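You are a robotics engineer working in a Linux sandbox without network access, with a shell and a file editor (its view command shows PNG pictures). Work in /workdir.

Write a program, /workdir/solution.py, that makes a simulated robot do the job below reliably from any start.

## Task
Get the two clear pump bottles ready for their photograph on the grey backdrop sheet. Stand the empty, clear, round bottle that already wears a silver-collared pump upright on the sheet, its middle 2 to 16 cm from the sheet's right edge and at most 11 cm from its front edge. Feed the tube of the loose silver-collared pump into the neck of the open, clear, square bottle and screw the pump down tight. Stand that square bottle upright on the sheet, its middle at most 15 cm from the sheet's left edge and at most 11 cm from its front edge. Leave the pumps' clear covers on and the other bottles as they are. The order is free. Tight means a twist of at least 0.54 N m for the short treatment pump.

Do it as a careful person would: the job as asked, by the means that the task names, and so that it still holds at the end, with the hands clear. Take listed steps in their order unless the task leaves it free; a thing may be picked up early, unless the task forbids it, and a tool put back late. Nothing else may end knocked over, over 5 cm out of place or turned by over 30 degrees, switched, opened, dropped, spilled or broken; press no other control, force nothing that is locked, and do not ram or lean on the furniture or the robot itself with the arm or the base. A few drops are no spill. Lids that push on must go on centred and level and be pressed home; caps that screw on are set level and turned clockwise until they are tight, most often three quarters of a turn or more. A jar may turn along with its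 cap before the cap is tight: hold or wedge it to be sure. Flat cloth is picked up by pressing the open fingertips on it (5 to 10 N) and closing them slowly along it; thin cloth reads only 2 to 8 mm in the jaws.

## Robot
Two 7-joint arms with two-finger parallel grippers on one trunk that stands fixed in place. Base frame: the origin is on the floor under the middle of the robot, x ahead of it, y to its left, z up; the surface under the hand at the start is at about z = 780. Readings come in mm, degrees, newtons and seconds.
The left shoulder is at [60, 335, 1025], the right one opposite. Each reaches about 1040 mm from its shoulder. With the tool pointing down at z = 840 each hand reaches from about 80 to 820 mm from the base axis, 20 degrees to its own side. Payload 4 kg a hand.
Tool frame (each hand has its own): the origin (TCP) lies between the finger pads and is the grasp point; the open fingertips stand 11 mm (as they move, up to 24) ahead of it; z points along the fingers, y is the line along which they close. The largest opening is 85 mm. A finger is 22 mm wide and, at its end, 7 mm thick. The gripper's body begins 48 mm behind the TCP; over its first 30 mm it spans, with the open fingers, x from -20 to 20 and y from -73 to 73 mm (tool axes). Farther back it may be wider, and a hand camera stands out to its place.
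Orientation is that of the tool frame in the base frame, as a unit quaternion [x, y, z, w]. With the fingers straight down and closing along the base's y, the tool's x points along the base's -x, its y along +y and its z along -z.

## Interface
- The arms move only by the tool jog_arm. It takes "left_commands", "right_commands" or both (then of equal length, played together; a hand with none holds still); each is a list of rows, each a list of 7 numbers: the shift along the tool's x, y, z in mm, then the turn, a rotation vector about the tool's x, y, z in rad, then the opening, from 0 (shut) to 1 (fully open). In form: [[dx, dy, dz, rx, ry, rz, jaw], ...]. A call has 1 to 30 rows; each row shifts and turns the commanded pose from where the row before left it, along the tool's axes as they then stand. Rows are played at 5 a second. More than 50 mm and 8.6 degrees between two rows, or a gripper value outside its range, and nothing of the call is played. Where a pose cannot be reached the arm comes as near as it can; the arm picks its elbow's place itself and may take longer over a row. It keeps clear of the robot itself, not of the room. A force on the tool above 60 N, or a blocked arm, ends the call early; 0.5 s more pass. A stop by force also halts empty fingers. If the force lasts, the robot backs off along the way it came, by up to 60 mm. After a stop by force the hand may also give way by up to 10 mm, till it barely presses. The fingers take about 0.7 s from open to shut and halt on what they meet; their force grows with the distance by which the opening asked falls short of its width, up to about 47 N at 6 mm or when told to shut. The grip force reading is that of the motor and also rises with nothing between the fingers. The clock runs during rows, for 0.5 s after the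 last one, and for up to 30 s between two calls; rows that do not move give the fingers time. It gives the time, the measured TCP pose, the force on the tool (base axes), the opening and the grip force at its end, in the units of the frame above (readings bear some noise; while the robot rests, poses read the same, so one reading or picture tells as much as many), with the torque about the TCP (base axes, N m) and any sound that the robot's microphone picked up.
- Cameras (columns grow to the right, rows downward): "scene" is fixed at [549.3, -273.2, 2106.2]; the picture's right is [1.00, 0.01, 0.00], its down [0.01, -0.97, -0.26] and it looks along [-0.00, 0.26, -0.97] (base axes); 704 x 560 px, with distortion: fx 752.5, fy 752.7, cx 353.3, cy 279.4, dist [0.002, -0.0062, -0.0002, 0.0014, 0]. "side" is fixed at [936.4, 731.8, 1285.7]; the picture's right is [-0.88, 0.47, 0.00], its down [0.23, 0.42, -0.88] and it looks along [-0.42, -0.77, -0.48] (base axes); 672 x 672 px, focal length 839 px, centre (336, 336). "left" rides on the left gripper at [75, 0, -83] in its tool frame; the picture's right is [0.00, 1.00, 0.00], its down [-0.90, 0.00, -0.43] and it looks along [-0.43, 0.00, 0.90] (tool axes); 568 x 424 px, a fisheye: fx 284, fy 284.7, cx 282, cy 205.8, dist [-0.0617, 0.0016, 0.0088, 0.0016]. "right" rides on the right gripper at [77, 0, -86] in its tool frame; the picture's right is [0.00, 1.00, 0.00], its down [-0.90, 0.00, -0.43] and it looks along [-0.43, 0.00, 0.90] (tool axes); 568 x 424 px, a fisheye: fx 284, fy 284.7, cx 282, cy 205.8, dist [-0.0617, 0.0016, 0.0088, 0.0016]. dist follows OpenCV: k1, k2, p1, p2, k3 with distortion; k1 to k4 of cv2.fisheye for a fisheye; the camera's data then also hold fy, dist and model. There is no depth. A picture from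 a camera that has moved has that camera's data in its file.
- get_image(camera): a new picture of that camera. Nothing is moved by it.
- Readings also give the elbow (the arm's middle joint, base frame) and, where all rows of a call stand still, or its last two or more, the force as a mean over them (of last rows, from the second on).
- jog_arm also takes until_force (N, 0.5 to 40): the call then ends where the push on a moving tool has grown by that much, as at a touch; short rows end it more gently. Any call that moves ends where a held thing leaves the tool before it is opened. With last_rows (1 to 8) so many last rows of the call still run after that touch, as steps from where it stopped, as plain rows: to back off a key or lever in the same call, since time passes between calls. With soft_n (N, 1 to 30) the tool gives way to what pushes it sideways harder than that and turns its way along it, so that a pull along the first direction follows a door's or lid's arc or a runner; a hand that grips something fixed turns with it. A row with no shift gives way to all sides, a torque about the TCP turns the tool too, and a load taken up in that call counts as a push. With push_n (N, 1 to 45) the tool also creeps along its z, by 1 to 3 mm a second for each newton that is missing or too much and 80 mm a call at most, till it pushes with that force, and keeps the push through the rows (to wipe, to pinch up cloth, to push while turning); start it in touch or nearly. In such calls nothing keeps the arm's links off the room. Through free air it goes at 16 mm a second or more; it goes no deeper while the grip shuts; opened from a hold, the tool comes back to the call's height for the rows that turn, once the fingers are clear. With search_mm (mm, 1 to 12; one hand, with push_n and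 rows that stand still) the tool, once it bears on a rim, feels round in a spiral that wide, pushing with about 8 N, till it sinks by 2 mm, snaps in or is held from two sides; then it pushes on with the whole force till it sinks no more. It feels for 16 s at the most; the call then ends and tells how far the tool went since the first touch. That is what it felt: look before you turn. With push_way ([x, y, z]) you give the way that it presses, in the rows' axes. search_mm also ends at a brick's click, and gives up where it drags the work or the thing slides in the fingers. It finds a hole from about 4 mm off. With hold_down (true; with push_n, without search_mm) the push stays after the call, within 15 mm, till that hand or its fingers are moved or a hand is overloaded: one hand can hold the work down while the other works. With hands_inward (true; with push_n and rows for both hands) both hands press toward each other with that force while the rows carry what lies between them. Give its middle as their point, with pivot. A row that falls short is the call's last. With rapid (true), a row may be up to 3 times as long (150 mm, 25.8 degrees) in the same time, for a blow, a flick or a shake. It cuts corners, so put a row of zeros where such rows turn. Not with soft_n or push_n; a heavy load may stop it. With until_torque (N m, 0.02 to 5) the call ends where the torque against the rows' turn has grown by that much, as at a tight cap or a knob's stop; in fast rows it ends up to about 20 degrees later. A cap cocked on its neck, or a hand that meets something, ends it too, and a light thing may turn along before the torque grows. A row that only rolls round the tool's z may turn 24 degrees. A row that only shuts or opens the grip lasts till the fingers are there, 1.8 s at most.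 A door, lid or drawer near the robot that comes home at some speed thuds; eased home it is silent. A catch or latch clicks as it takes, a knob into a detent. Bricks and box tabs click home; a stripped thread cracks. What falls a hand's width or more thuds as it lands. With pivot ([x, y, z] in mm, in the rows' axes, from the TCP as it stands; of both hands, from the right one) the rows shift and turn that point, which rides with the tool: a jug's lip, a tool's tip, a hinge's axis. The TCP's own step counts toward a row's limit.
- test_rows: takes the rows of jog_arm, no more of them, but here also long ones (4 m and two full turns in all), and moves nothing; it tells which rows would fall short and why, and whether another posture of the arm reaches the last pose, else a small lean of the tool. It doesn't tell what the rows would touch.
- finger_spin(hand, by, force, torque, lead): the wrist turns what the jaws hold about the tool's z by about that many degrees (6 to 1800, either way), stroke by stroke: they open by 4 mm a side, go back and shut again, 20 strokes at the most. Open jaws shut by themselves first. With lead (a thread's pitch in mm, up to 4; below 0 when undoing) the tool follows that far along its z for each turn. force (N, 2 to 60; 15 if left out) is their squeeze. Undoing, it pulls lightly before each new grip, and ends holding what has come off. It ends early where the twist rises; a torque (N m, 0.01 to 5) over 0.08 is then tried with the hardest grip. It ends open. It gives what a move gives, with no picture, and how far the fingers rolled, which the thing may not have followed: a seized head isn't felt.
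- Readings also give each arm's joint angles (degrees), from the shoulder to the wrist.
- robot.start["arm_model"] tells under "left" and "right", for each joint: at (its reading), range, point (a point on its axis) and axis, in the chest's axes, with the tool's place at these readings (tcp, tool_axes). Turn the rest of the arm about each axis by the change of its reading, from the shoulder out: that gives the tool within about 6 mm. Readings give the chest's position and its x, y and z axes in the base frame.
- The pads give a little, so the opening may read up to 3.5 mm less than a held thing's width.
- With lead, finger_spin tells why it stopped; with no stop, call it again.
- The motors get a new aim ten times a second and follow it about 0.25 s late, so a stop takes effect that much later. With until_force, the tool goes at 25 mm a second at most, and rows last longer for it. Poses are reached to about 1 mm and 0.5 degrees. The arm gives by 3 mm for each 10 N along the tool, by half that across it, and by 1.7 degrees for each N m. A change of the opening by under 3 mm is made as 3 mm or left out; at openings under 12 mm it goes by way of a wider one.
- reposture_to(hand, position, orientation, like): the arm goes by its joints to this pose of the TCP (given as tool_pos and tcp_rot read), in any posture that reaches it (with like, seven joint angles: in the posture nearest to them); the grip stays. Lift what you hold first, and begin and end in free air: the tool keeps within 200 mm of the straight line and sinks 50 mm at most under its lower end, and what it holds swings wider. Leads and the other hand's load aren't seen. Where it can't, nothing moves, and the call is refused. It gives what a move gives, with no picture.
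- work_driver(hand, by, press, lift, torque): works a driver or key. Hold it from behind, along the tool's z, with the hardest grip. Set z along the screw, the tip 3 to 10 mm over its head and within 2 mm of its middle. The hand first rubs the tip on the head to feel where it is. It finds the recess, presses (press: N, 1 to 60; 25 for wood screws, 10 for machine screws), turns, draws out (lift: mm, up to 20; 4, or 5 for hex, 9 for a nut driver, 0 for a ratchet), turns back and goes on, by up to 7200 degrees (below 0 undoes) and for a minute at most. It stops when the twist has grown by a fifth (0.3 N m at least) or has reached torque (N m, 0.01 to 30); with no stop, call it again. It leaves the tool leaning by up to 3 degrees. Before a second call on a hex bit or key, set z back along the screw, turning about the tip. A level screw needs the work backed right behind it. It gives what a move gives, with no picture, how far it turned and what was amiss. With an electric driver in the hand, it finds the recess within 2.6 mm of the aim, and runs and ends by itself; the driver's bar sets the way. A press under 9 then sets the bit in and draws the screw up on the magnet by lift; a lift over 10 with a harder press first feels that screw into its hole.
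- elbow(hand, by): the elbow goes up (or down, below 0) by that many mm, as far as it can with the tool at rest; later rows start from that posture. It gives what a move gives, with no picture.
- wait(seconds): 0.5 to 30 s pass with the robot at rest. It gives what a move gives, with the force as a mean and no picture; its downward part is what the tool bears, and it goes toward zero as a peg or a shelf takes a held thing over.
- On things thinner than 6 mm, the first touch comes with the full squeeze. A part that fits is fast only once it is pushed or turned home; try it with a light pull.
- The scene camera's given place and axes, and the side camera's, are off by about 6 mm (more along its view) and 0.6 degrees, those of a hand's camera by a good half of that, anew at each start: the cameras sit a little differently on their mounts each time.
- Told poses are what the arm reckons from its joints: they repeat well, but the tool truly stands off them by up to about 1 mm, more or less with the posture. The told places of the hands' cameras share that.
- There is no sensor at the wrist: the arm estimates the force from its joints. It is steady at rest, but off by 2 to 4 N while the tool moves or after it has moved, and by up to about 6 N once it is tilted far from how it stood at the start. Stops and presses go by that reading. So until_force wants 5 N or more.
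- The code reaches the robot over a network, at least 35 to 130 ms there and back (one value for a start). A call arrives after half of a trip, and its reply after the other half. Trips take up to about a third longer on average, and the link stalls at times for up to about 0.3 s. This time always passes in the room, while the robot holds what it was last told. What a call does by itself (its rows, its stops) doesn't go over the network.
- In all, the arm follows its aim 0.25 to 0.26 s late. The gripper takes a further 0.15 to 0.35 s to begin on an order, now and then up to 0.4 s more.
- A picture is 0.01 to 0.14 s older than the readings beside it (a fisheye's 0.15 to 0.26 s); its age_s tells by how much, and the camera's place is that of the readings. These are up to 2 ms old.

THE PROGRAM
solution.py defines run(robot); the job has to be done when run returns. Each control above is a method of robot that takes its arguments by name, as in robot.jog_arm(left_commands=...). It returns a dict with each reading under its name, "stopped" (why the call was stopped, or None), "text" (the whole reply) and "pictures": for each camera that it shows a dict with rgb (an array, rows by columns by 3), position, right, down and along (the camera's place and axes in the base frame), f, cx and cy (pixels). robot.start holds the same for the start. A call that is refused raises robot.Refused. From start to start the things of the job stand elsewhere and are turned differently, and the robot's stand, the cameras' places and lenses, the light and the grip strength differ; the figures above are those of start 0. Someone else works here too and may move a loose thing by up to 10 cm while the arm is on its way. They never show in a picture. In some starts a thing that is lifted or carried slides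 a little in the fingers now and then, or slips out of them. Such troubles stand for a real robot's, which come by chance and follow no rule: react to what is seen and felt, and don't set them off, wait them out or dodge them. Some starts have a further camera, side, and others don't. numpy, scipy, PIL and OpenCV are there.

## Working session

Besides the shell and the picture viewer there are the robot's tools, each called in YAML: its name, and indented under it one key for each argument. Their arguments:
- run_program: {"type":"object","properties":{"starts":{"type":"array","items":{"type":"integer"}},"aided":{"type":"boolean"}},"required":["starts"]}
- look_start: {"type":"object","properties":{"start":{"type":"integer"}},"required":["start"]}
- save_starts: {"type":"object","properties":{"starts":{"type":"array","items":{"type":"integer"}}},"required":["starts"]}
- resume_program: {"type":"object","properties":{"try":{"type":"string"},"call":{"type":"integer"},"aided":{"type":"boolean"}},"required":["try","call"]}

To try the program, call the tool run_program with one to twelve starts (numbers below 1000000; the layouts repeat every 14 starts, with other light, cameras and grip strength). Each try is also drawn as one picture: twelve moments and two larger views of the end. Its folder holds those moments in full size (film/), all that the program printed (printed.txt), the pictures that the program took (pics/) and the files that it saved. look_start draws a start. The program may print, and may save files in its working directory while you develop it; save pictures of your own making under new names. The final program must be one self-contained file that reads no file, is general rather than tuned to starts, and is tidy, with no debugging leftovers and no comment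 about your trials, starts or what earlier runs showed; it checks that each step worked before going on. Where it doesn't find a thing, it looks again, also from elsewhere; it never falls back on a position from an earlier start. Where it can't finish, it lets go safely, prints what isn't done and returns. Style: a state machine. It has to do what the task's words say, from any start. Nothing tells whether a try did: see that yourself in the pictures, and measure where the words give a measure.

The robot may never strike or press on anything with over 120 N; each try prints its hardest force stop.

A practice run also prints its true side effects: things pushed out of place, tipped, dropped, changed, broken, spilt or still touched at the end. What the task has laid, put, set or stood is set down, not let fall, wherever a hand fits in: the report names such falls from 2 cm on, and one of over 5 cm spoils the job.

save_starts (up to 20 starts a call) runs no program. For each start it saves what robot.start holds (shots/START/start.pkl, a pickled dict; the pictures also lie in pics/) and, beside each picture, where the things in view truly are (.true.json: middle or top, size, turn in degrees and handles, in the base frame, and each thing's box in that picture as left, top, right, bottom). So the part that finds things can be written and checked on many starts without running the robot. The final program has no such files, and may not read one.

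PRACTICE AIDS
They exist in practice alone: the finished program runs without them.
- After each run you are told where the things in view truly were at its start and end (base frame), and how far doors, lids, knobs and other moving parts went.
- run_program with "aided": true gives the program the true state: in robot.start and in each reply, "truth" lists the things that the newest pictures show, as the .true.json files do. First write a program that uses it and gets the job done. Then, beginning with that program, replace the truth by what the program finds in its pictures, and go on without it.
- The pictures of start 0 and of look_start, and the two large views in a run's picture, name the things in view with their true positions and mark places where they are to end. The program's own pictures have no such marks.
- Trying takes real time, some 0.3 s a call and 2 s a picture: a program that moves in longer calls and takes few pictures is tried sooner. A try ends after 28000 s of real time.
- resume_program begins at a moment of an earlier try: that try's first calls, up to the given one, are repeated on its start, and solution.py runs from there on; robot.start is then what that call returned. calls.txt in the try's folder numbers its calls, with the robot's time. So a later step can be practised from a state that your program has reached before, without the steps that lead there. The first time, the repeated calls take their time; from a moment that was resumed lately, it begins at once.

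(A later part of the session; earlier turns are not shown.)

```bash
cd /workdir/src; wc -l *.py build.sh; cat build.sh; cat a_head.py b_view.py b2_find.py
```

```text
  127 a_head.py
   42 b2_find.py
  208 b3_pump.py
   77 b4_square.py
   88 b_view.py
  224 c_hand.py
  463 d_job.py
   48 data.py
   83 z_aid.py
    1 build.sh
 1361 total
cd /workdir/src; cat a_head.py b_view.py b2_find.py b3_pump.py b4_square.py c_hand.py d_job.py "$@" > ../solution.py; python3 -m py_compile ../solution.py
"""Ready two clear pump bottles for their photograph.

The left hand holds the square bottle while the right one feeds the pump's tube into its neck and
screws the pump down; then both bottles are stood on the backdrop sheet. A state machine leads
through the steps. Its hub is a survey of the table with the hands' cameras, which finds the
things, checks what has been done and picks the next step.

Lengths are in mm and angles in degrees, in the base frame unless said otherwise.
"""
import math
from collections import namedtuple

import cv2
import numpy as np
from scipy import ndimage
from scipy.spatial.transform import Rotation

UP = np.array([0.0, 0.0, 1.0])
TABLE = 780.0

# Along its axis a thing is measured from its collar: the middle of the pump's silver collar, or
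# the rim of an open neck. It ends `length` below that and is gripped at `grip`, where the jaws
# read `gap`. When it lies, its axis is `radius` above the table.
Kind = namedtuple('Kind', 'name radius length grip gap')
PUMP = Kind('loose pump', 13.5, 103.0, 2.0, 26.7)
OPEN = Kind('open square bottle', 18.0, 116.0, -28.0, 36.5)
SQUARE = Kind('square bottle', 18.0, 110.7, -47.0, 36.5)
ROUND = Kind('round bottle', 19.0, 119.8, -47.0, 35.4)
UNKNOWN = Kind('thing with a pump', 16.0, 115.0, 0.0, 0.0)
COVER_TOP = 37.3

Thing = namedtuple('Thing', 'kind collar axis yaw', defaults=[0.0])     # the axis points to the top
Sheet = namedtuple('Sheet', 'front left right')
Pose = namedtuple('Pose', 'pos heading pitch')                          # of a tool; see tool_axes


class Setback(Exception):
    """A step did not work out."""


# ---------------------------------------------------------------------------------- geometry

def way(heading):
    """The level unit vector (or vectors) of a heading."""
    angle = np.radians(heading)
    return np.stack([np.cos(angle), np.sin(angle), np.zeros_like(angle)], -1)


def heading_of(vector):
    return math.degrees(math.atan2(vector[1], vector[0]))


def nearest(angle, to, period=360.0):
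    """The angle, changed by whole periods to come nearest to another."""
    return angle - period * round((angle - to) / period)


def unit(vectors):
    return vectors / (np.linalg.norm(vectors, axis=-1, keepdims=True) + 1e-9)


def apart(a, b):
    """The distance between points as seen from above."""
    return np.linalg.norm((np.asarray(a) - b)[..., :2], axis=-1)


def on_table(point):
    return np.array([point[0], point[1], TABLE])


def span(reach, step):
    return np.arange(-reach, reach + 1e-6, step)


def grid(*axes):
    """Every combination of the axes' values, one to a row."""
    return np.stack(np.meshgrid(*axes, indexing='ij'), -1).reshape(-1, len(axes))


def tool_axes(heading, pitch):
    """A tool's x, y and z as columns. The fingers point along the heading, pitched down
    (90: straight down), and close level; the camera is above them or on the heading's side."""
    sin, cos = math.sin(math.radians(pitch)), math.cos(math.radians(pitch))
    x, z = way(heading) * sin + UP * cos, way(heading) * cos - UP * sin
    return np.column_stack([x, np.cross(z, x), z])


def shifted(pose, by):
    return pose._replace(pos=pose.pos + by)


def backed(pose, distance):
    """The pose drawn back along its fingers."""
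    return shifted(pose, -distance * tool_axes(pose.heading, pose.pitch)[:, 2])


def holding(point, offset, heading, pitch):
    """The pose in which the tool's point `offset` is at `point`."""
    return Pose(point - tool_axes(heading, pitch) @ offset, heading, pitch)


def is_standing(thing):
    return thing.axis[2] > 0.7


def grip_point(thing):
    return thing.collar + thing.kind.grip * thing.axis


def resting(kind, place, axis, yaw=0.0):
    """A thing that lies or stands on the table with its collar over a place."""
    height = kind.length if axis[2] > 0.7 else kind.radius
    return Thing(kind, on_table(place) + height * UP, axis, yaw)


def surface(thing):
    """Points all over a thing."""
    kind = thing.kind
    top = 0.0 if kind == OPEN else COVER_TOP
    along, angle = grid(np.linspace(top, -kind.length, 15), span(np.pi, np.pi / 6)).T
    radius = np.where((along < -15) & (kind == PUMP), 3.0, kind.radius)
    radius *= 1.25 if kind in (OPEN, SQUARE) and is_standing(thing) else 1.0
    across = unit(np.cross(thing.axis, [0.01, 0.0, 1.0]))
    return (thing.collar + np.outer(along, thing.axis) + np.outer(radius * np.cos(angle), across)
            + np.outer(radius * np.sin(angle), np.cross(thing.axis, across)))


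# ---------------------------------------------------------------------------------- pictures

class View:
    """A picture from a hand's fisheye camera, which stood at `pos`."""

    def __init__(self, picture, pos):
        self.rgb = np.asarray(picture['rgb'], np.float32)
        self.pos = np.asarray(pos)
        self.axes = np.column_stack([picture['right'], picture['down'], picture['along']])
        self.focal = np.array([picture['f'], picture['fy']])
        self.centre = np.array([picture['cx'], picture['cy']])
        self.distortion = [*picture['dist'][::-1], 1.0]
        self.white = np.log(cv2.GaussianBlur(self.rgb.min(2), (0, 0), 0.7) + 20)

    def project(self, points):
        """The columns and rows of points."""
        local = (points - self.pos) @ self.axes
        radius = np.hypot(local[..., 0], local[..., 1]) + 1e-9
        angle = np.arctan2(radius, local[..., 2])
        scale = angle * np.polyval(self.distortion, angle ** 2) / radius
        return local[..., :2] * scale[..., None] * self.focal + self.centre

    def shows(self, points):
        """Whether points are in the picture and clear of the hand's own fingers."""
        pixels = self.project(points)
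        offsets = pixels - self.centre
        return (pixels[..., 1] > 2) & (offsets[..., 1] < 30) & (np.linalg.norm(offsets, axis=-1) < 270)

    def read(self, pixels, layer=None):
        """A layer's values (by default the whiteness) at columns and rows."""
        return ndimage.map_coordinates(self.white if layer is None else layer,
                                       [pixels[..., 1], pixels[..., 0]], order=1, mode='nearest')

    def at(self, points, layer=None):
        return self.read(self.project(points), layer)


def score_of(fit):
    """A fit is a pair: its score, and what was fitted."""
    return fit[0]


def climb(score, start, *stages):
    """The best fit of parameters, by ever finer grids of one (reach, step) per parameter."""
    for stage in stages:
        trials = start + grid(*[span(reach, step) for reach, step in stage])
        scores = np.concatenate([score(part) for part in np.array_split(trials, 1 + len(trials) // 4000)])
        start = trials[scores.argmax()]
    return scores.max(), start


def chart(xs, ys, height=0.0):
    """The points of a level grid, by x and y."""
    return grid(xs, ys, [TABLE + height]).reshape(len(xs), len(ys), 3)


def pooled(views, points, measure):
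    """A measure's mean over the views that show each point, the near ones counting most."""
    weights = [view.shows(points) / np.sum((points - view.pos) ** 2, -1) ** 2 for view in views]
    return sum(weight * measure(view) for view, weight in zip(views, weights)) / (sum(weights) + 1e-30)


def peaks(points, heights, count):
    """The points of a chart where it has its highest peaks."""
    tops = (heights == ndimage.maximum_filter(heights, 5)) & (heights > 0)
    return points[tops][np.argsort(-heights[tops])[:count]]


def camera_mount(picture, pos, axes):
    """Where a hand's camera truly sits in the tool frame, from the light edges of the open pads."""
    view, points, inward = View(picture, picture['position']), [], []
    for side in (-1, 1):
        for z in np.linspace(-20, 7, 10):
            points += [[11, side * 44.2, z], [11, side * 49.75, z]]
            inward += [[0, side, 0], [0, -side, 0]]
        for y in np.linspace(45.5, 48.5, 6):
            points.append([11, side * y, 8.9])
            inward.append([0, 0, -1.5])

    def contrast(shifts, width):
        edges, step = np.array(points) - shifts[:, None], width * np.array(inward)
        return (view.at(pos + (edges + step) @ axes.T) - view.at(pos + (edges - step) @ axes.T)).mean(1)

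    _, rough = climb(lambda shifts: contrast(shifts, 1.4), np.zeros(3), [(14, 1.4)] * 3)
    _, shift = climb(lambda shifts: contrast(shifts, 0.6), rough, [(1.5, 0.3)] * 3, [(0.3, 0.1)] * 3)
    return (view.pos - pos) @ axes + shift


# --------------------------------------------------------------------------- finding the sheet

def find_sheet(views):
    """The edges of the grey sheet, from where the brown of the wood ends."""
    xs, ys = np.arange(450.0, 950.0), np.arange(-600.0, 600.0)
    points, middle = chart(xs, ys), np.abs(ys) < 200

    def brownness(view):
        rgb = cv2.GaussianBlur(view.rgb, (0, 0), 1.0)
        return view.at(points, (rgb[..., 0] - rgb[..., 2]) / (rgb.sum(2) + 30))

    brown = pooled(views, points, brownness)
    ahead = np.median(brown[:, middle], axis=1)
    front = 10 + ndimage.gaussian_filter1d(ahead, 2.5, order=1)[10:350].argmin()
    wood, grey = ahead[front - 8], ahead[front + 8]
    hem, across = (np.median(brown[front + near:front + far], axis=0) for near, far in ((6, 20), (40, 110)))
    runs, _ = ndimage.label(np.minimum(hem, across) < 0.7 * grey + 0.3 * wood)
    run = np.flatnonzero(runs == np.bincount(runs[runs > 0], minlength=1).argmax())
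    if wood - grey < 0.02 or len(run) < 350 or run[0] < 10 or run[-1] > len(ys) - 10:
        return None
    rise = ndimage.gaussian_filter1d(across, 2.5, order=1)      # tape widens the hem, not this
    left = run[-1] - 30 + rise[run[-1] - 30:run[-1] + 10].argmax()
    right = run[0] - 10 + rise[run[0] - 10:run[0] + 30].argmin()
    return Sheet(xs[front], ys[left], ys[right])


def find_clutter(views, sheet, things):
    """Points all over whatever lies on the sheet besides the things of the job."""
    points = chart(sheet.front + np.arange(15.0, 200.0, 4), np.arange(sheet.right + 15, sheet.left - 15, 4), 19)
    odd = np.full(points.shape[:2], np.inf)
    for view in views:
        shown = view.shows(points)
        if shown.mean() > 0.3:
            colours = np.log(np.stack([view.at(points, view.rgb[..., k]) for k in range(3)], -1) + 20)
            strange = ndimage.maximum_filter(np.abs(colours - np.median(colours[shown], 0)).max(2), 2)
            odd = np.where(shown, np.minimum(odd, strange), odd)
    found = points[ndimage.binary_opening(np.isfinite(odd) & (odd > 0.4), np.ones((5, 5)))]
    for thing in things:
        found = found[apart(found[:, None], surface(thing)).min(1) > 18]
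    return np.vstack([found + height * UP for height in (-10, 5, 19)])
```

```bash
cd /workdir/src; cat b3_pump.py b4_square.py
```

```text
# ------------------------------------------------------------------ finding what wears a pump

class Profile:
    """How pumps at trial places look in one view. A point on them is told by how far it lies along
    the axis from the collar, aside from the axis, and nearer to the camera than the axis."""

    def __init__(self, view, collars, axes):
        self.view, self.collars = view, collars
        sight = view.pos - collars
        across = unit(np.cross(axes, sight))
        self.frames = np.stack([axes, across, np.cross(across, axes)], 1)
        self.range = np.median(np.sum(sight * self.frames[:, 2], 1)) + 1e-3     # camera from axis
        self.lead = np.median(np.sum(sight * axes, 1))                          # and along it
        self.pixel = math.hypot(self.range, self.lead) / view.focal[0]          # in mm

    def white(self, along, aside=0.0, near=0.0):
        local = np.stack(np.broadcast_arrays(along, aside, near), -1)
        points = self.collars[:, None] + local.reshape(-1, 3) @ self.frames
        return self.view.at(points).reshape(-1, *local.shape[:-1])

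    def head(self):
        """How much whiter the head is than what lies beside it."""
        along = np.array([[19.0], [24.0], [29.0]])
        return (self.white(along, [-4.0, 4.0]) - self.white(along, [-17.0, 17.0])).mean((1, 2))

    def tube(self):
        """How plainly a light line, which may be bent, runs on from the collar."""
        rows = self.white(-np.arange(38.0, 97.0, 5.3).reshape(4, 3, 1), span(12, 1.5)).mean(2)
        ridge = rows[..., 3:-3] - np.maximum(rows[..., :-6], rows[..., 6:])
        ridge -= np.outer([0.036, 0.024, 0.012, 0.006], np.abs(span(7.5, 1.5)))
        return np.tanh(ridge.max(2) / 0.25).mean(1)

    def sides(self, along, radius, blur):
        """The steps in whiteness into a cylinder over both its sides."""
        aside = np.array([-1.0, 1.0]) * radius / math.sqrt(1 - min(radius / self.range, 0.8) ** 2)
        inward = -np.sign(aside) * min(blur * self.pixel, radius)
        steps = self.white(along[:, None], aside + inward) - self.white(along[:, None], aside - inward)
        return np.tanh(steps / 0.25).reshape(len(steps), -1)

    def rim(self, along, radius, blur):
        """The steps in whiteness toward the cover over a circle's near half (radius < 0: far half)."""
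        aside, near = radius * np.sin(span(1.0, 0.25)), radius * np.cos(span(1.0, 0.25))
        step = blur * self.pixel * math.hypot(self.range, self.lead - along) / self.range
        return np.tanh((self.white(along + step, aside, near) - self.white(along - step, aside, near)) / 0.25)

    def outline(self, kind, blur):
        """How well the edges of the button, the ring under it, the collar, the tube's root and
        a round bottle's wall fit the picture."""
        score = (self.sides(np.linspace(23, 33, 5), 7.7, blur).mean(1)
                 - self.rim(34.3, -7.7 if self.lead > 34 else 7.7, blur).mean(1)
                 + self.sides(np.linspace(12, 19, 5), 9.9, blur).mean(1)
                 + 0.7 * self.rim(10.3, 9.9 if self.lead > 10 else 13.2, blur).mean(1)
                 + 0.7 * np.abs(self.sides(np.linspace(-8, 8, 5), 13.2, blur)).mean(1)
                 + 0.7 * np.abs(self.rim(-10.0, 13.2, blur)).mean(1)
                 + self.sides(np.linspace(-24, -48, 7), 1.8, blur).mean(1))
        if kind == ROUND:
            score += 2 * np.abs(self.sides(np.linspace(-30, -108, 14), 18.8, blur)).mean(1)
        return score


def fit_pump(view, thing, frame, reach):
    """The best fit of a thing's outline when it is shifted along a frame's x, y and z and turned
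    about the frame's z, each within its reach."""
    def places(trials):
        axes = Rotation.from_rotvec(np.radians(trials[:, 3:]) * frame[:, 2]).apply(thing.axis)
        return grip_point(thing) + trials[:, :3] @ frame.T - thing.kind.grip * axes, axes

    def score(blur):
        return lambda trials: Profile(view, *places(trials)).outline(thing.kind, blur)

    pixel = Profile(view, thing.collar[None], thing.axis[None]).pixel
    step = min(max(3 * pixel, 1.0), 2.0)
    _, rough = climb(score(step / pixel), np.zeros(4), [(step * round(most / step), step) for most in reach])
    stages = [[(part * (most > 0), part / 2) for most in reach] for part in (step, step / 2)]
    fit, best = climb(score(1.2), rough, *stages)
    collars, axes = places(best[None])
    return fit, Thing(thing.kind, collars[0], axes[0])


def fit_resting(view, thing):
    return fit_pump(view, thing, np.eye(3), (10, 10, 0, 0 if is_standing(thing) else 6))


def fit_upright(view, thing, heading, reach):
    """The best fit of a thing that may be higher, further aside, further along a view's heading,
    and tilted aside."""
    return fit_pump(view, thing, np.column_stack([UP, way(heading - 90), way(heading)]), reach)


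def showing(views, thing):
    """The views that show a thing's head and tube."""
    return [view for view in views if view.shows(thing.collar + np.outer([25, -50], thing.axis)).all()]


def best_view(views, thing):
    """The best fit of a thing on the table in any view that shows it."""
    return max((fit_resting(view, thing) for view in showing(views, thing)), key=score_of, default=(0, thing))


def likeness(views, collars, axes):
    """How much there is of a white head and a light tube at these places, from 0 to 1."""
    def measure(view):
        profile = Profile(view, collars, axes)
        return np.sqrt(np.clip(profile.head() / 0.7, 0, 1) * np.maximum(profile.tube(), 0))

    shown = np.array([view.shows(collars + 25 * axes) & view.shows(collars - 50 * axes) for view in views])
    return (shown * [measure(view) for view in views]).sum(0) / np.maximum(shown.sum(0), 1)


def guess_pumps(views, low, high, standing):
    """Rough fits of lying or standing pumps to the white spots between two corners."""
    height = UNKNOWN.length + 24 if standing else UNKNOWN.radius
    points = chart(np.arange(low[0], high[0], 2.5), np.arange(low[1], high[1], 2.5), height)

    def spots(view):
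        white = view.at(points)
        return cv2.GaussianBlur(white, (0, 0), 2) - cv2.GaussianBlur(white, (0, 0), 7)

    def places(head, trials):
        axes = np.broadcast_to(UP, trials.shape) if standing else way(trials[:, 2])
        return head + trials * [1, 1, 0] - 24 * axes, axes

    turn = 0 if standing else 1
    for head in peaks(points, pooled(views, points, spots) - 0.08, 30):
        like, best = climb(lambda trials: likeness(views, *places(head, trials)), np.zeros(3),
                           [(0, 1), (0, 1), (180 * turn, 4)], [(6, 3), (6, 3), (4 * turn, 2)])
        collars, axes = places(head, best[None])
        yield like, Thing(UNKNOWN, collars[0], axes[0].copy())


def find_pumps(views, low, high):
    """Whatever wears a pump between two corners, the plainest first."""
    fits, found = [], []
    for standing in (False, True):
        for like, guess in sorted(guess_pumps(views, low, high, standing), key=score_of)[-8:]:
            if like > 0.4:
                fit, thing = best_view(views, guess)
                fits.append((fit + 2 * like, thing))
    for fit, thing in sorted(fits, key=score_of, reverse=True):
        spine = thing.collar + np.outer(np.linspace(30, -90, 13), thing.axis)
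        if fit > 5.4 and all(apart(spine[:, None], other).min() > 18 for _, other in found):
            found.append((thing, spine))
    return [thing for thing, _ in found]


def walls(views, thing):
    """How much more is to be seen round a pump's tube than further out: about 0 without a bottle."""
    def bends(view):
        _, (_, collar, axis, _) = fit_resting(view, thing)
        along = -np.arange(16.0, 124.0, 2.0).reshape(9, 6, 1)
        white = Profile(view, collar[None], axis[None]).white(along, span(34, 1))[0].mean(1)
        return np.tanh(np.abs(white[:, :-4] + white[:, 4:] - 2 * white[:, 2:-2]) / 0.15).mean(0)

    bend = np.mean([bends(view) for view in showing(views, thing) or views], 0)
    aside = np.abs(span(32, 1))
    return bend[(aside > 12) & (aside < 22)].mean() - bend[aside > 24].mean()


def tube_end(view, layer, origin, along, across, reach):
    """The best fit of a light tube's end in the plane of `along` (up the tube) and `across`."""
    def score(trials):
        tips = origin + trials[:, :1] * along + trials[:, 1:2] * across
        ways = along + trials[:, 2:] * across

        def mean(stations, aside=0.0):
            points = tips[:, None] + np.array(stations)[:, None] * ways[:, None] + aside * across
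            return view.at(points, layer).mean(1)

        shaft = [1.5, 3.5, 5.5, 8, 10.5]
        ridge = (mean(shaft, -0.8) + mean(shaft, 0.8)) / 2 - np.maximum(mean(shaft, -3.2), mean(shaft, 3.2))
        beyond = (mean([-0.7, -1.5]) + np.maximum(mean([-2.5, -4]), mean([-6, -8, -10]))) / 2
        return np.minimum(ridge, mean([0.7, 1.5, 2.5]) - beyond) + 0.15 * ridge

    fit, best = climb(score, np.zeros(3), [(reach[0], 1), (reach[1], 1), (0.3, 0.15)],
                      [(1, 0.25), (1, 0.25), (0.1, 0.05)])
    return fit, origin + best[0] * along + best[1] * across


def find_tip(beside, backdrop, above, aim):
    """The tube's tip near `aim`. The holding hand's camera tells its height and how far it is to
    the side, from what has changed since the backdrop view; the feeding hand's tells the rest."""
    now, before = (np.log(cv2.GaussianBlur(view.rgb, (0, 0), 1) + 20) for view in (beside, backdrop))
    change = np.minimum(np.abs(now - before - np.median(now - before, (0, 1))).max(2) / 0.2, 1)
    side, across = (unit(view.axes[:, 0] * [1, 1, 0]) for view in (beside, above))
    first_fit, first = tube_end(beside, change, aim, UP, side, (18, 30))
    second_fit, second = tube_end(above, np.exp(above.white) / 200, first, np.cross(UP, across), across, (8, 12))
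    if first_fit < 0.25 or second_fit < 0.15:
        return None
    sight = unit(first - beside.pos)
    return first + sight * ((second - first) @ across) / (sight @ across)


def fit_tube(view, pump, aside):
    """The best fit of a pump, shifted and tilted along `aside`, to its bent tube in the bottle."""
    down = np.arange(24.0, 92.0, 2.0)

    def score(trials):
        shift, slope, bend = trials.T[..., None]
        offsets = shift + slope * down + bend * ((down - 10) / 85) ** 2
        points = pump.collar - down[:, None] * pump.axis + offsets[..., None] * aside
        return sum(view.at(points + 1.2 * side) - view.at(points + 2.3 * side)
                   for side in (aside, -aside)).mean(1) / 2

    fit, (shift, slope, _) = climb(score, np.zeros(3), [(10, 1), (0.3, 0.0125), (8, 2)],
                                   [(1, 0.25), (0.025, 0.005), (2, 0.5)])
    return fit, Thing(PUMP, pump.collar + shift * aside, unit(pump.axis - slope * aside))


# ---------------------------------------------------------------- finding the open square bottle

def line_fit(view, points, tangents):
    """How well faint light lines in a picture follow curves, given as rows of points."""
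    pixels = view.project(points)
    along = 1.5 * unit(view.project(points + tangents) - pixels)
    middle = view.read(pixels)

    def features(step):
        before, after = view.read(pixels - step), view.read(pixels + step)
        ridge = middle - (before + after) / 2
        return np.tanh(ridge / 0.02), np.tanh(np.hypot(ridge, (after - before) / 2) / 0.04)

    (ridge, edge), (_, grain) = features(along[..., ::-1] * [1, -1]), features(along)
    return (0.5 * ridge + edge - grain).mean(-1)


def square_lines(view, trials):
    """How well the rim, flange, shoulder, foot and sides of the bottle fit at places (x, y, yaw)."""
    feet = trials[:, None] * [1, 1, 0] + TABLE * UP
    angles = np.arange(0.0, 360.0, 15.0)
    score = sum(weight * line_fit(view, feet + radius * way(angles) + height * UP, way(angles + 90))
                for weight, radius, height in ((1.5, 9.8, 115.5), (1.0, 11.4, 97.5)))
    faces = trials[:, 2:] + np.repeat([0.0, 90.0, 180.0, 270.0], 5)
    offsets = np.tile(span(11, 5.5), 4)[:, None] * way(faces + 90)
    score += sum(line_fit(view, feet + half * way(faces) + offsets + height * UP, way(faces + 90))
                 for half, height in ((15.3, 92.5), (16.5, 1.0)))
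    across, sides = unit(np.cross(feet - view.pos, UP)), way(trials[:, 2:] + [0.0, 90.0])
    corner = 6 * across + 12 * (np.sign(np.sum(sides * across, 2))[..., None] * sides).sum(1, keepdims=True)
    heights = np.linspace(8, 84, 12)[:, None] * UP
    return score + line_fit(view, np.hstack([feet + corner + heights, feet - corner + heights]), UP)


def fit_open(view, place, reach=6.0):
    """The best fit of the open bottle near a place."""
    fit, best = climb(lambda trials: square_lines(view, trials), place * [1, 1, 0],
                      [(reach, 1.5), (reach, 1.5), (37.5, 15)], [(1, 0.5), (1, 0.5), (42, 6)],
                      [(0.5, 0.5), (0.5, 0.5), (4, 2)])
    return fit, resting(OPEN, best, UP, best[2])


def find_open(views, low, high):
    """The open square bottle, if it stands between two corners."""
    points = chart(np.arange(low[0], high[0], 1.5), np.arange(low[1], high[1], 1.5), OPEN.length)
    ring = np.exp(-((np.hypot(span(15, 1.5)[:, None], span(15, 1.5)) - 9.8) / 1.5) ** 2)
    guesses = []
    for view in views:
        lines = np.tanh((view.white - cv2.GaussianBlur(view.white, (0, 0), 2.5)) / 0.04)
        for rim in peaks(points, cv2.filter2D(view.at(points, lines), -1, ring) * view.shows(points), 40):
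            fit, _ = climb(lambda trials: square_lines(view, trials), rim * [1, 1, 0],
                           [(1.5, 1.5), (1.5, 1.5), (37.5, 15)])
            guesses.append((fit, rim))
    fits = []
    for _, rim in sorted(guesses, key=score_of)[-8:]:
        each = [fit_open(view, rim) for view in views if view.shows(rim)]
        fit, bottle = max(each, key=score_of)
        fits.append(((fit + np.mean([*map(score_of, each)])) / 2, bottle))
    return [bottle for fit, bottle in sorted(fits, key=score_of)[-1:] if fit > 2.0]


def find_again(view, thing):
    """The thing, if a close view shows it still lying or standing near where it was."""
    low, high = thing.collar - 130, thing.collar + 130
    if thing.kind == OPEN:
        return next(iter(find_open([view], low, high)), None)
    for other in sorted(find_pumps([view], low, high), key=lambda other: apart(other.collar, thing.collar)):
        if is_standing(other) == is_standing(thing) and (walls([view], other) < 0.06) == (thing.kind == PUMP):
            return fit_resting(view, resting(thing.kind, other.collar, other.axis))[1]
    return None


def still_there(view, thing):
    if thing.kind == OPEN:
        return score_of(fit_open(view, thing.collar, 4.5)) > 1.9
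    return score_of(fit_resting(view, thing._replace(kind=UNKNOWN))) > 3.0
```

```bash
cd /workdir/src; cat c_hand.py z_aid.py
```

```text
# ------------------------------------------------------------------------------------- hands

class Rig:
    """The robot and its latest readings."""

    def __init__(self, robot):
        self.robot = robot
        self.readings = robot.start

    def call(self, tool, **arguments):
        try:
            reply = getattr(self.robot, tool)(**arguments)
        except self.robot.Refused as refusal:
            raise Setback(f'{tool} was refused: {refusal}') from refusal
        if 'left_tool_pos' in reply:
            self.readings = reply
        return reply

    def picture(self, camera):
        return self.call('get_image', camera=camera)['pictures'][camera]


class Hand:
    """One arm with its gripper and camera."""

    WIDEST = 85.0
    UPPER_ARM, FOREARM = 421.0, 314.0
    WRIST = 309.5               # behind the TCP
    REACH = (275.0, 705.0)      # of the wrist from the shoulder
    # The room that the hand takes behind its fingers: lowest and highest tool coordinates.
    BODY = (((-40, -73, -95), (40, 73, -35)), ((-54, -50, -330), (97, 50, -85)))

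    def __init__(self, rig, side):
        self.rig, self.side = rig, side
        self.sign = 1 if side == 'left' else -1
        self.shoulder = np.array([60.0, 335.0 * self.sign, 1025.0])
        self.turned = -180.0 * self.sign        # the heading, counted through whole turns
        self.posture = list(self.reading('joint angles'))
        self.jaw = self.WIDEST
        self.load = None                        # a Thing in the tool frame
        self.origin = None                      # the pose in which the load was taken
        picture = rig.robot.start['pictures'].get(side) or rig.picture(side)
        self.camera = camera_mount(picture, self.pos, self.axes)

    # Where it is and what it can do

    def reading(self, name):
        return self.rig.readings[f'{self.side}_{name}']

    @property
    def pos(self):
        return np.array(self.reading('tool_pos'), float)

    @property
    def axes(self):
        return Rotation.from_quat(self.reading('tcp_rot')).as_matrix()

    @property
    def pose(self):
        _, y, z = self.axes.T
        heading = nearest(heading_of(y) + 90, self.turned)
        return Pose(self.pos, heading, math.degrees(math.atan2(-z[2], z @ way(heading))))

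    def wound(self, heading):
        """The same heading within the wrist's range of turns."""
        return nearest(heading, -30.0 * self.sign)

    def reaches(self, pose):
        line = backed(pose, self.WRIST).pos - self.shoulder
        distance = np.linalg.norm(line)
        if not self.REACH[0] < distance < self.REACH[1] or abs(pose.heading + 30 * self.sign) > 167:
            return False
        slack = math.acos((distance ** 2 + self.FOREARM ** 2 - self.UPPER_ARM ** 2)
                          / (2 * distance * self.FOREARM))
        bend = math.acos(np.clip(unit(line) @ tool_axes(pose.heading, pose.pitch)[:, 2], -1, 1))
        return math.degrees(bend - slack) < 110

    def fits(self, pose, jaw, obstacles):
        """Whether the open hand keeps clear of the obstacles' points on its way to the pose."""
        fingers = ((-11, -jaw / 2 - 14, -95), (11, jaw / 2 + 14, 22))
        local = (obstacles - pose.pos) @ tool_axes(pose.heading, pose.pitch)
        return not any(np.all((local > np.subtract(low, 4)) & (local < np.add(high, 4)), 1).any()
                       for low, high in (fingers, *self.BODY))

    def look(self):
        return View(self.rig.picture(self.side), self.pos + self.axes @ self.camera)

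    def station(self, number=0, pitch=88.0):
        """One of three high poses, on its own side, from which the hand overlooks the table."""
        x, y, height = ((490, 160, 380), (550, 280, 330), (440, 120, 330))[number % 3]
        camera = np.array([x, y * self.sign - 20, TABLE + height])
        return holding(camera, self.camera, -180.0 * self.sign, pitch)

    # Moving

    def jog(self, steps, **options):
        """Plays rows of shift and turn with the present opening; returns why they were stopped."""
        rows = [[*map(float, step), self.jaw / self.WIDEST] for step in steps]
        for first in range(0, len(rows), 30):
            commands = {f'{self.side}_commands': rows[first:first + 30]}
            stopped = self.rig.call('jog_arm', **commands, **options)['stopped']
            self.turned = self.pose.heading
            self.check_load()
            if stopped:
                return stopped
        return None

    def drawn_in(self, pose):
        """The pose, shifted level toward the shoulder or away from it until the wrist is in reach."""
        line = backed(pose, self.WRIST).pos - self.shoulder
        least, most = np.sqrt(np.maximum(np.square(self.REACH) - line[2] ** 2, 0))
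        level = apart(line, 0)
        return shifted(pose, (np.clip(level, least, most) - level) * unit(line * [1, 1, 0]))

    def steps(self, poses, stride):
        """The shifts and turns that lead through the poses, at most `stride` a row."""
        path = [self.pose]
        for pose in poses:
            here, turn = path[-1], np.subtract(pose[1:], path[-1][1:])
            count = math.ceil(max(np.linalg.norm(pose.pos - here.pos) / stride, np.linalg.norm(turn) / 8, 1))
            path += [Pose(here.pos + share * (pose.pos - here.pos), *(here[1:] + share * turn))
                     for share in np.arange(1, count + 1) / count]
        steps, pos, axes = [], self.pos, self.axes
        for pose in map(self.drawn_in, path[1:]):
            turn = Rotation.from_matrix(axes.T @ tool_axes(pose.heading, pose.pitch))
            parts = math.ceil(max(np.linalg.norm(pose.pos - pos) / 48, turn.magnitude() / 0.148, 1))
            for _ in range(parts):
                steps.append([*(pose.pos - pos) @ axes / parts, *turn.as_rotvec() / parts])
                axes = axes @ Rotation.from_rotvec(turn.as_rotvec() / parts).as_matrix()
            pos = pose.pos
        return steps

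    def move(self, *poses, stride=40.0, jaw=None):
        """Goes through the poses in free air, and makes sure that it has come to the last."""
        self.jaw = self.jaw if jaw is None else jaw
        for path, tolerance in ((poses, 3.0), (poses[-1:], 6.0)):
            steps = self.steps(path, stride) + [[0] * 6]
            for first in range(0, len(steps), 20):
                stopped = self.jog(steps[first:first + 20])
                if stopped:
                    raise Setback(f'the {self.side} hand was {stopped}')
            if np.linalg.norm(self.pos - poses[-1].pos) < tolerance:
                return
        raise Setback(f'the {self.side} hand fell short')

    def feel(self, *poses, force=6.0, stride=5.0):
        """Goes slowly through the poses; returns whether a touch ended that."""
        return self.jog(self.steps(poses, stride), until_force=force) is not None

    def lifted(self, pose):
        """The pose at a height where the hand and its load clear all that stands on the table."""
        rise = max(TABLE + (255 if self.load else 215) - pose.pos[2], 0)
        return self.drawn_in(Pose(pose.pos + rise * UP, pose.heading, min(pose.pitch, 90)))

    def travel(self, pose, jaw=None):
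        """Goes to a pose; unless that is close by, over the top of everything."""
        here = self.pose
        close = apart(here.pos, pose.pos) < 25 and abs(here.heading - pose.heading) < 20
        self.move(*([] if close else [self.lifted(here), self.lifted(pose)]), pose, jaw=jaw)

    def go_home(self, number=0):
        """Goes to a station, and there into a posture like the first if the wrist has flipped."""
        here, home, joints = self.lifted(self.pose), self.station(number), self.reading('joint angles')
        if joints[5] < 30 or abs(joints[4]) > 70:
            self.jog(self.steps([here, Pose(home.pos - [60, 0, 30], here.heading, 70.0)], 40))
            turn = Rotation.from_matrix(tool_axes(home.heading, home.pitch)).as_quat()
            try:
                self.rig.call('reposture_to', hand=self.side, position=home.pos.tolist(),
                              orientation=turn.tolist(), like=self.posture)
                self.turned = home.heading
            except Setback as setback:
                print(setback)
        self.move(self.lifted(self.pose))
        self.move(home, jaw=self.WIDEST)

    # Holding

    def shut(self, gap, name):
        """Shuts the jaws and makes sure that they hold something of the right width."""
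        self.jaw = 0.0
        self.jog([[0] * 6])
        if abs(self.reading('finger_gap') - gap) > 3:
            raise Setback(f'the {self.side} hand missed the {name}')

    def grasp(self, thing, gap=None):
        self.shut(gap or thing.kind.gap, thing.kind.name)
        self.origin = self.pose
        self.note(thing)

    def note(self, thing):
        """Notes how a thing sits in the jaws, which centre it between them."""
        self.load = Thing(thing.kind, (thing.collar - self.pos) @ self.axes * [1, 0, 1],
                          unit(thing.axis @ self.axes * [1, 0, 1]))

    def held(self):
        return Thing(self.load.kind, self.pos + self.axes @ self.load.collar, self.axes @ self.load.axis)

    def upright(self, collar, heading):
        """The pose in which the load is upright with its collar at a point."""
        pitch = math.degrees(math.atan2(-self.load.axis[2], self.load.axis[0]))
        return holding(collar, self.load.collar, heading, pitch)

    def check_load(self):
        if self.load and self.reading('finger_gap') < 15:
            lost, self.load = self.load.kind, None
            raise Setback(f'the {lost.name} slipped out of the {self.side} hand')

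    def release(self, jaw):
        self.load, self.jaw = None, jaw
        self.jog([[0] * 6])

    def touch_down(self, pose):
        """Lowers the load until the table bears it, about at the pose."""
        if not self.feel(shifted(pose, -18 * UP), force=5.0, stride=3.0):
            raise Setback(f'the {self.load.kind.name} did not meet the table')

    def put_back(self):
        """Sets any load down where it was taken, and opens."""
        if self.load:
            self.travel(shifted(self.origin, 10 * UP))
            self.touch_down(self.origin)
        self.release(max(self.jaw, 60))




# ======== development harness (the job itself never reads the truth)
import pickle, time
_log = open('log.txt', 'w'); _truth = {}; _n = [0]; _state = ['start']; _job = [None]; _notes = []
NAMES = {PUMP: 'short treatment pump', ROUND: 'round bottle', SQUARE: 'square bottle', OPEN: 'square bottle'}
np.set_printoptions(precision=1, suppress=True)
def LOG(*a): print(*a, file=_log, flush=True)
def NOTE(*a):
    LOG('!!', *a); _notes.append(' '.join(map(str, a)))
def take_truth(ts):
    for t in ts or []:
        if t['name'] == 'round bottle':
            p = [x for x in ts if x['name'] == 'treatment pump']
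            if p and np.linalg.norm(np.subtract(p[0]['centre'], t['centre'])) > 16: continue
            if not p and (t is not [x for x in ts if x['name'] == 'round bottle'][0] or ('round bottle' in _truth and min(abs(t['yaw'] - y) for y in (1, 2, -179)) < 2)): continue
        _truth[t['name']] = t
_call = Rig.call; _prev = {}
def call(self, tool, **a):
    rep = _call(self, tool, **a); r = self.readings; job = _job[0]
    take_truth(rep.get('truth'))
    if tool == 'get_image':
        _n[0] += 1; d = dict(rep['pictures'][a['camera']]); d['truth'] = dict(_truth); d['cam'] = a['camera']; d['fresh'] = [t['name'] for t in rep.get('truth') or []]
        if job:
            for h in (job.left, job.right):
                d['pose_' + h.side] = (h.pos, h.axes); d['mount_' + h.side] = h.camera; d['gap_' + h.side] = h.reading('finger_gap')
                d['held_' + h.side] = h.load and (h.load.kind.name, *h.held()[1:])
            d['neck'] = job.neck; d['screwed'] = job.screwed; d['seen'] = {k.name: tuple(t[1:]) for k, t in job.seen.items()}
        pickle.dump(d, open('p%03d_%s_%s.pkl' % (_n[0], _state[0], a['camera']), 'wb')); LOG('  pic', _n[0], a['camera'])
    if job:
        for h in (job.left, job.right):
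            if h.side + '_commands' in a or a.get('hand') == h.side:
                p = h.pose
                LOG('t%.0f' % r['time'], h.side[0], p.pos, round(p.heading), round(p.pitch), 'F', h.reading('force'), 'gap', h.reading('finger_gap'), 'J', np.round(h.reading('joint angles')).astype(int).tolist(), (rep['stopped'] or '')[:90], rep.get('heard') or '', rep.get('fingers rolled') or '')
        for name in set(NAMES.values()):
            if name not in _truth: continue
            t = _truth[name]; c = np.array(t['centre'], float)
            h = [h for h in (job.right, job.left) if h.load and NAMES[h.load.kind] == name]
            if h:
                h = h[0]; now = (h.side, (c - h.pos) @ h.axes)
                if tool != 'get_image' and h.side + '_commands' in a: LOG('      in hand', name, np.round(now[1], 1), t['yaw'], t['tilt'])
            else: now = (None, c)
            old = _prev.get(name)
            if old and old[0] == now[0] and np.linalg.norm(old[1] - now[1]) > 7 and not ('pump' in name and (job.screwed or _state[0] == 'screw')):
                NOTE('t%.0f' % r['time'], _state[0], 'SLID' if now[0] else 'MOVED', name, np.round(now[1] - old[1]), 'now', t['centre'], t['yaw'], t['tilt'], 'hands', [int(np.linalg.norm(x.pos - (c if now[0] else old[1]))) for x in (job.left, job.right)])
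            _prev[name] = now
    return rep
Rig.call = call
def _show(x):
    if isinstance(x, Thing): return '%s %s %s%s' % (x.kind.name, x.collar, np.round(x.axis * 57.3), ' %.0f' % x.yaw if x.kind == OPEN else '')
    if isinstance(x, dict): x = list(x.values())
    if isinstance(x, (list, tuple)): return '(' + ', '.join(map(_show, x)) + ')'
    return '%.2f' % x if isinstance(x, float) else str(x)
_depth = [0]
def _spy(name, owner=None):
    f = getattr(owner, name) if owner else globals()[name]
    def g(*a, **k):
        _depth[0] += 1
        try: out = f(*a, **k)
        finally: _depth[0] -= 1
        if _depth[0] == 0 or name in ('walls',) or (_depth[0] == 1 and name in ('fit_upright', 'fit_tube', 'fit_resting')) or (_depth[0] == 1 and name == 'fit_open'): LOG('    ' + name, _show(out), *(['aim', a[3]] if name == 'find_tip' else []))
        return out
    setattr(owner, name, g) if owner else globals().__setitem__(name, g)
for _s in 'find_sheet find_again still_there fit_open fit_upright fit_tube find_tip walls fit_resting find_pumps find_open best_view'.split(): _spy(_s)
for _s in 'find_things collar_height tube_is_in'.split(): _spy(_s, Job)
_trail = []
def _wrap(name):
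    f = getattr(Job, name)
    def g(self):
        _state[0] = name; _job[0] = self; LOG('== ' + name); _trail.append(name)
        try: return f(self)
        except Setback as e: NOTE('t%.0f' % self.rig.readings['time'], name, 'SETBACK', str(e)[:110]); raise
    g.__name__ = name; setattr(Job, name, g)
for _s in 'survey fetch_square hold_square move_lying make_room fetch_pump feed_tube seat_pump screw unscrew reseat stand_square stand_lying move_standing recover'.split(): _wrap(_s)
def run(robot):
    take_truth(robot.start.get('truth'))
    import io, contextlib, traceback
    out = io.StringIO()
    try:
        with contextlib.redirect_stdout(out): Job(robot).run()
    except Exception: print(traceback.format_exc()[-900:])
    for n in _notes[:9]: print(n)
    print(out.getvalue().strip().split('\n')[-1], 't=%.0f' % _job[0].rig.readings['time'], len(_trail), 'states', [s for s in _trail if s in ('reseat', 'unscrew', 'make_room', 'move_standing')])
```

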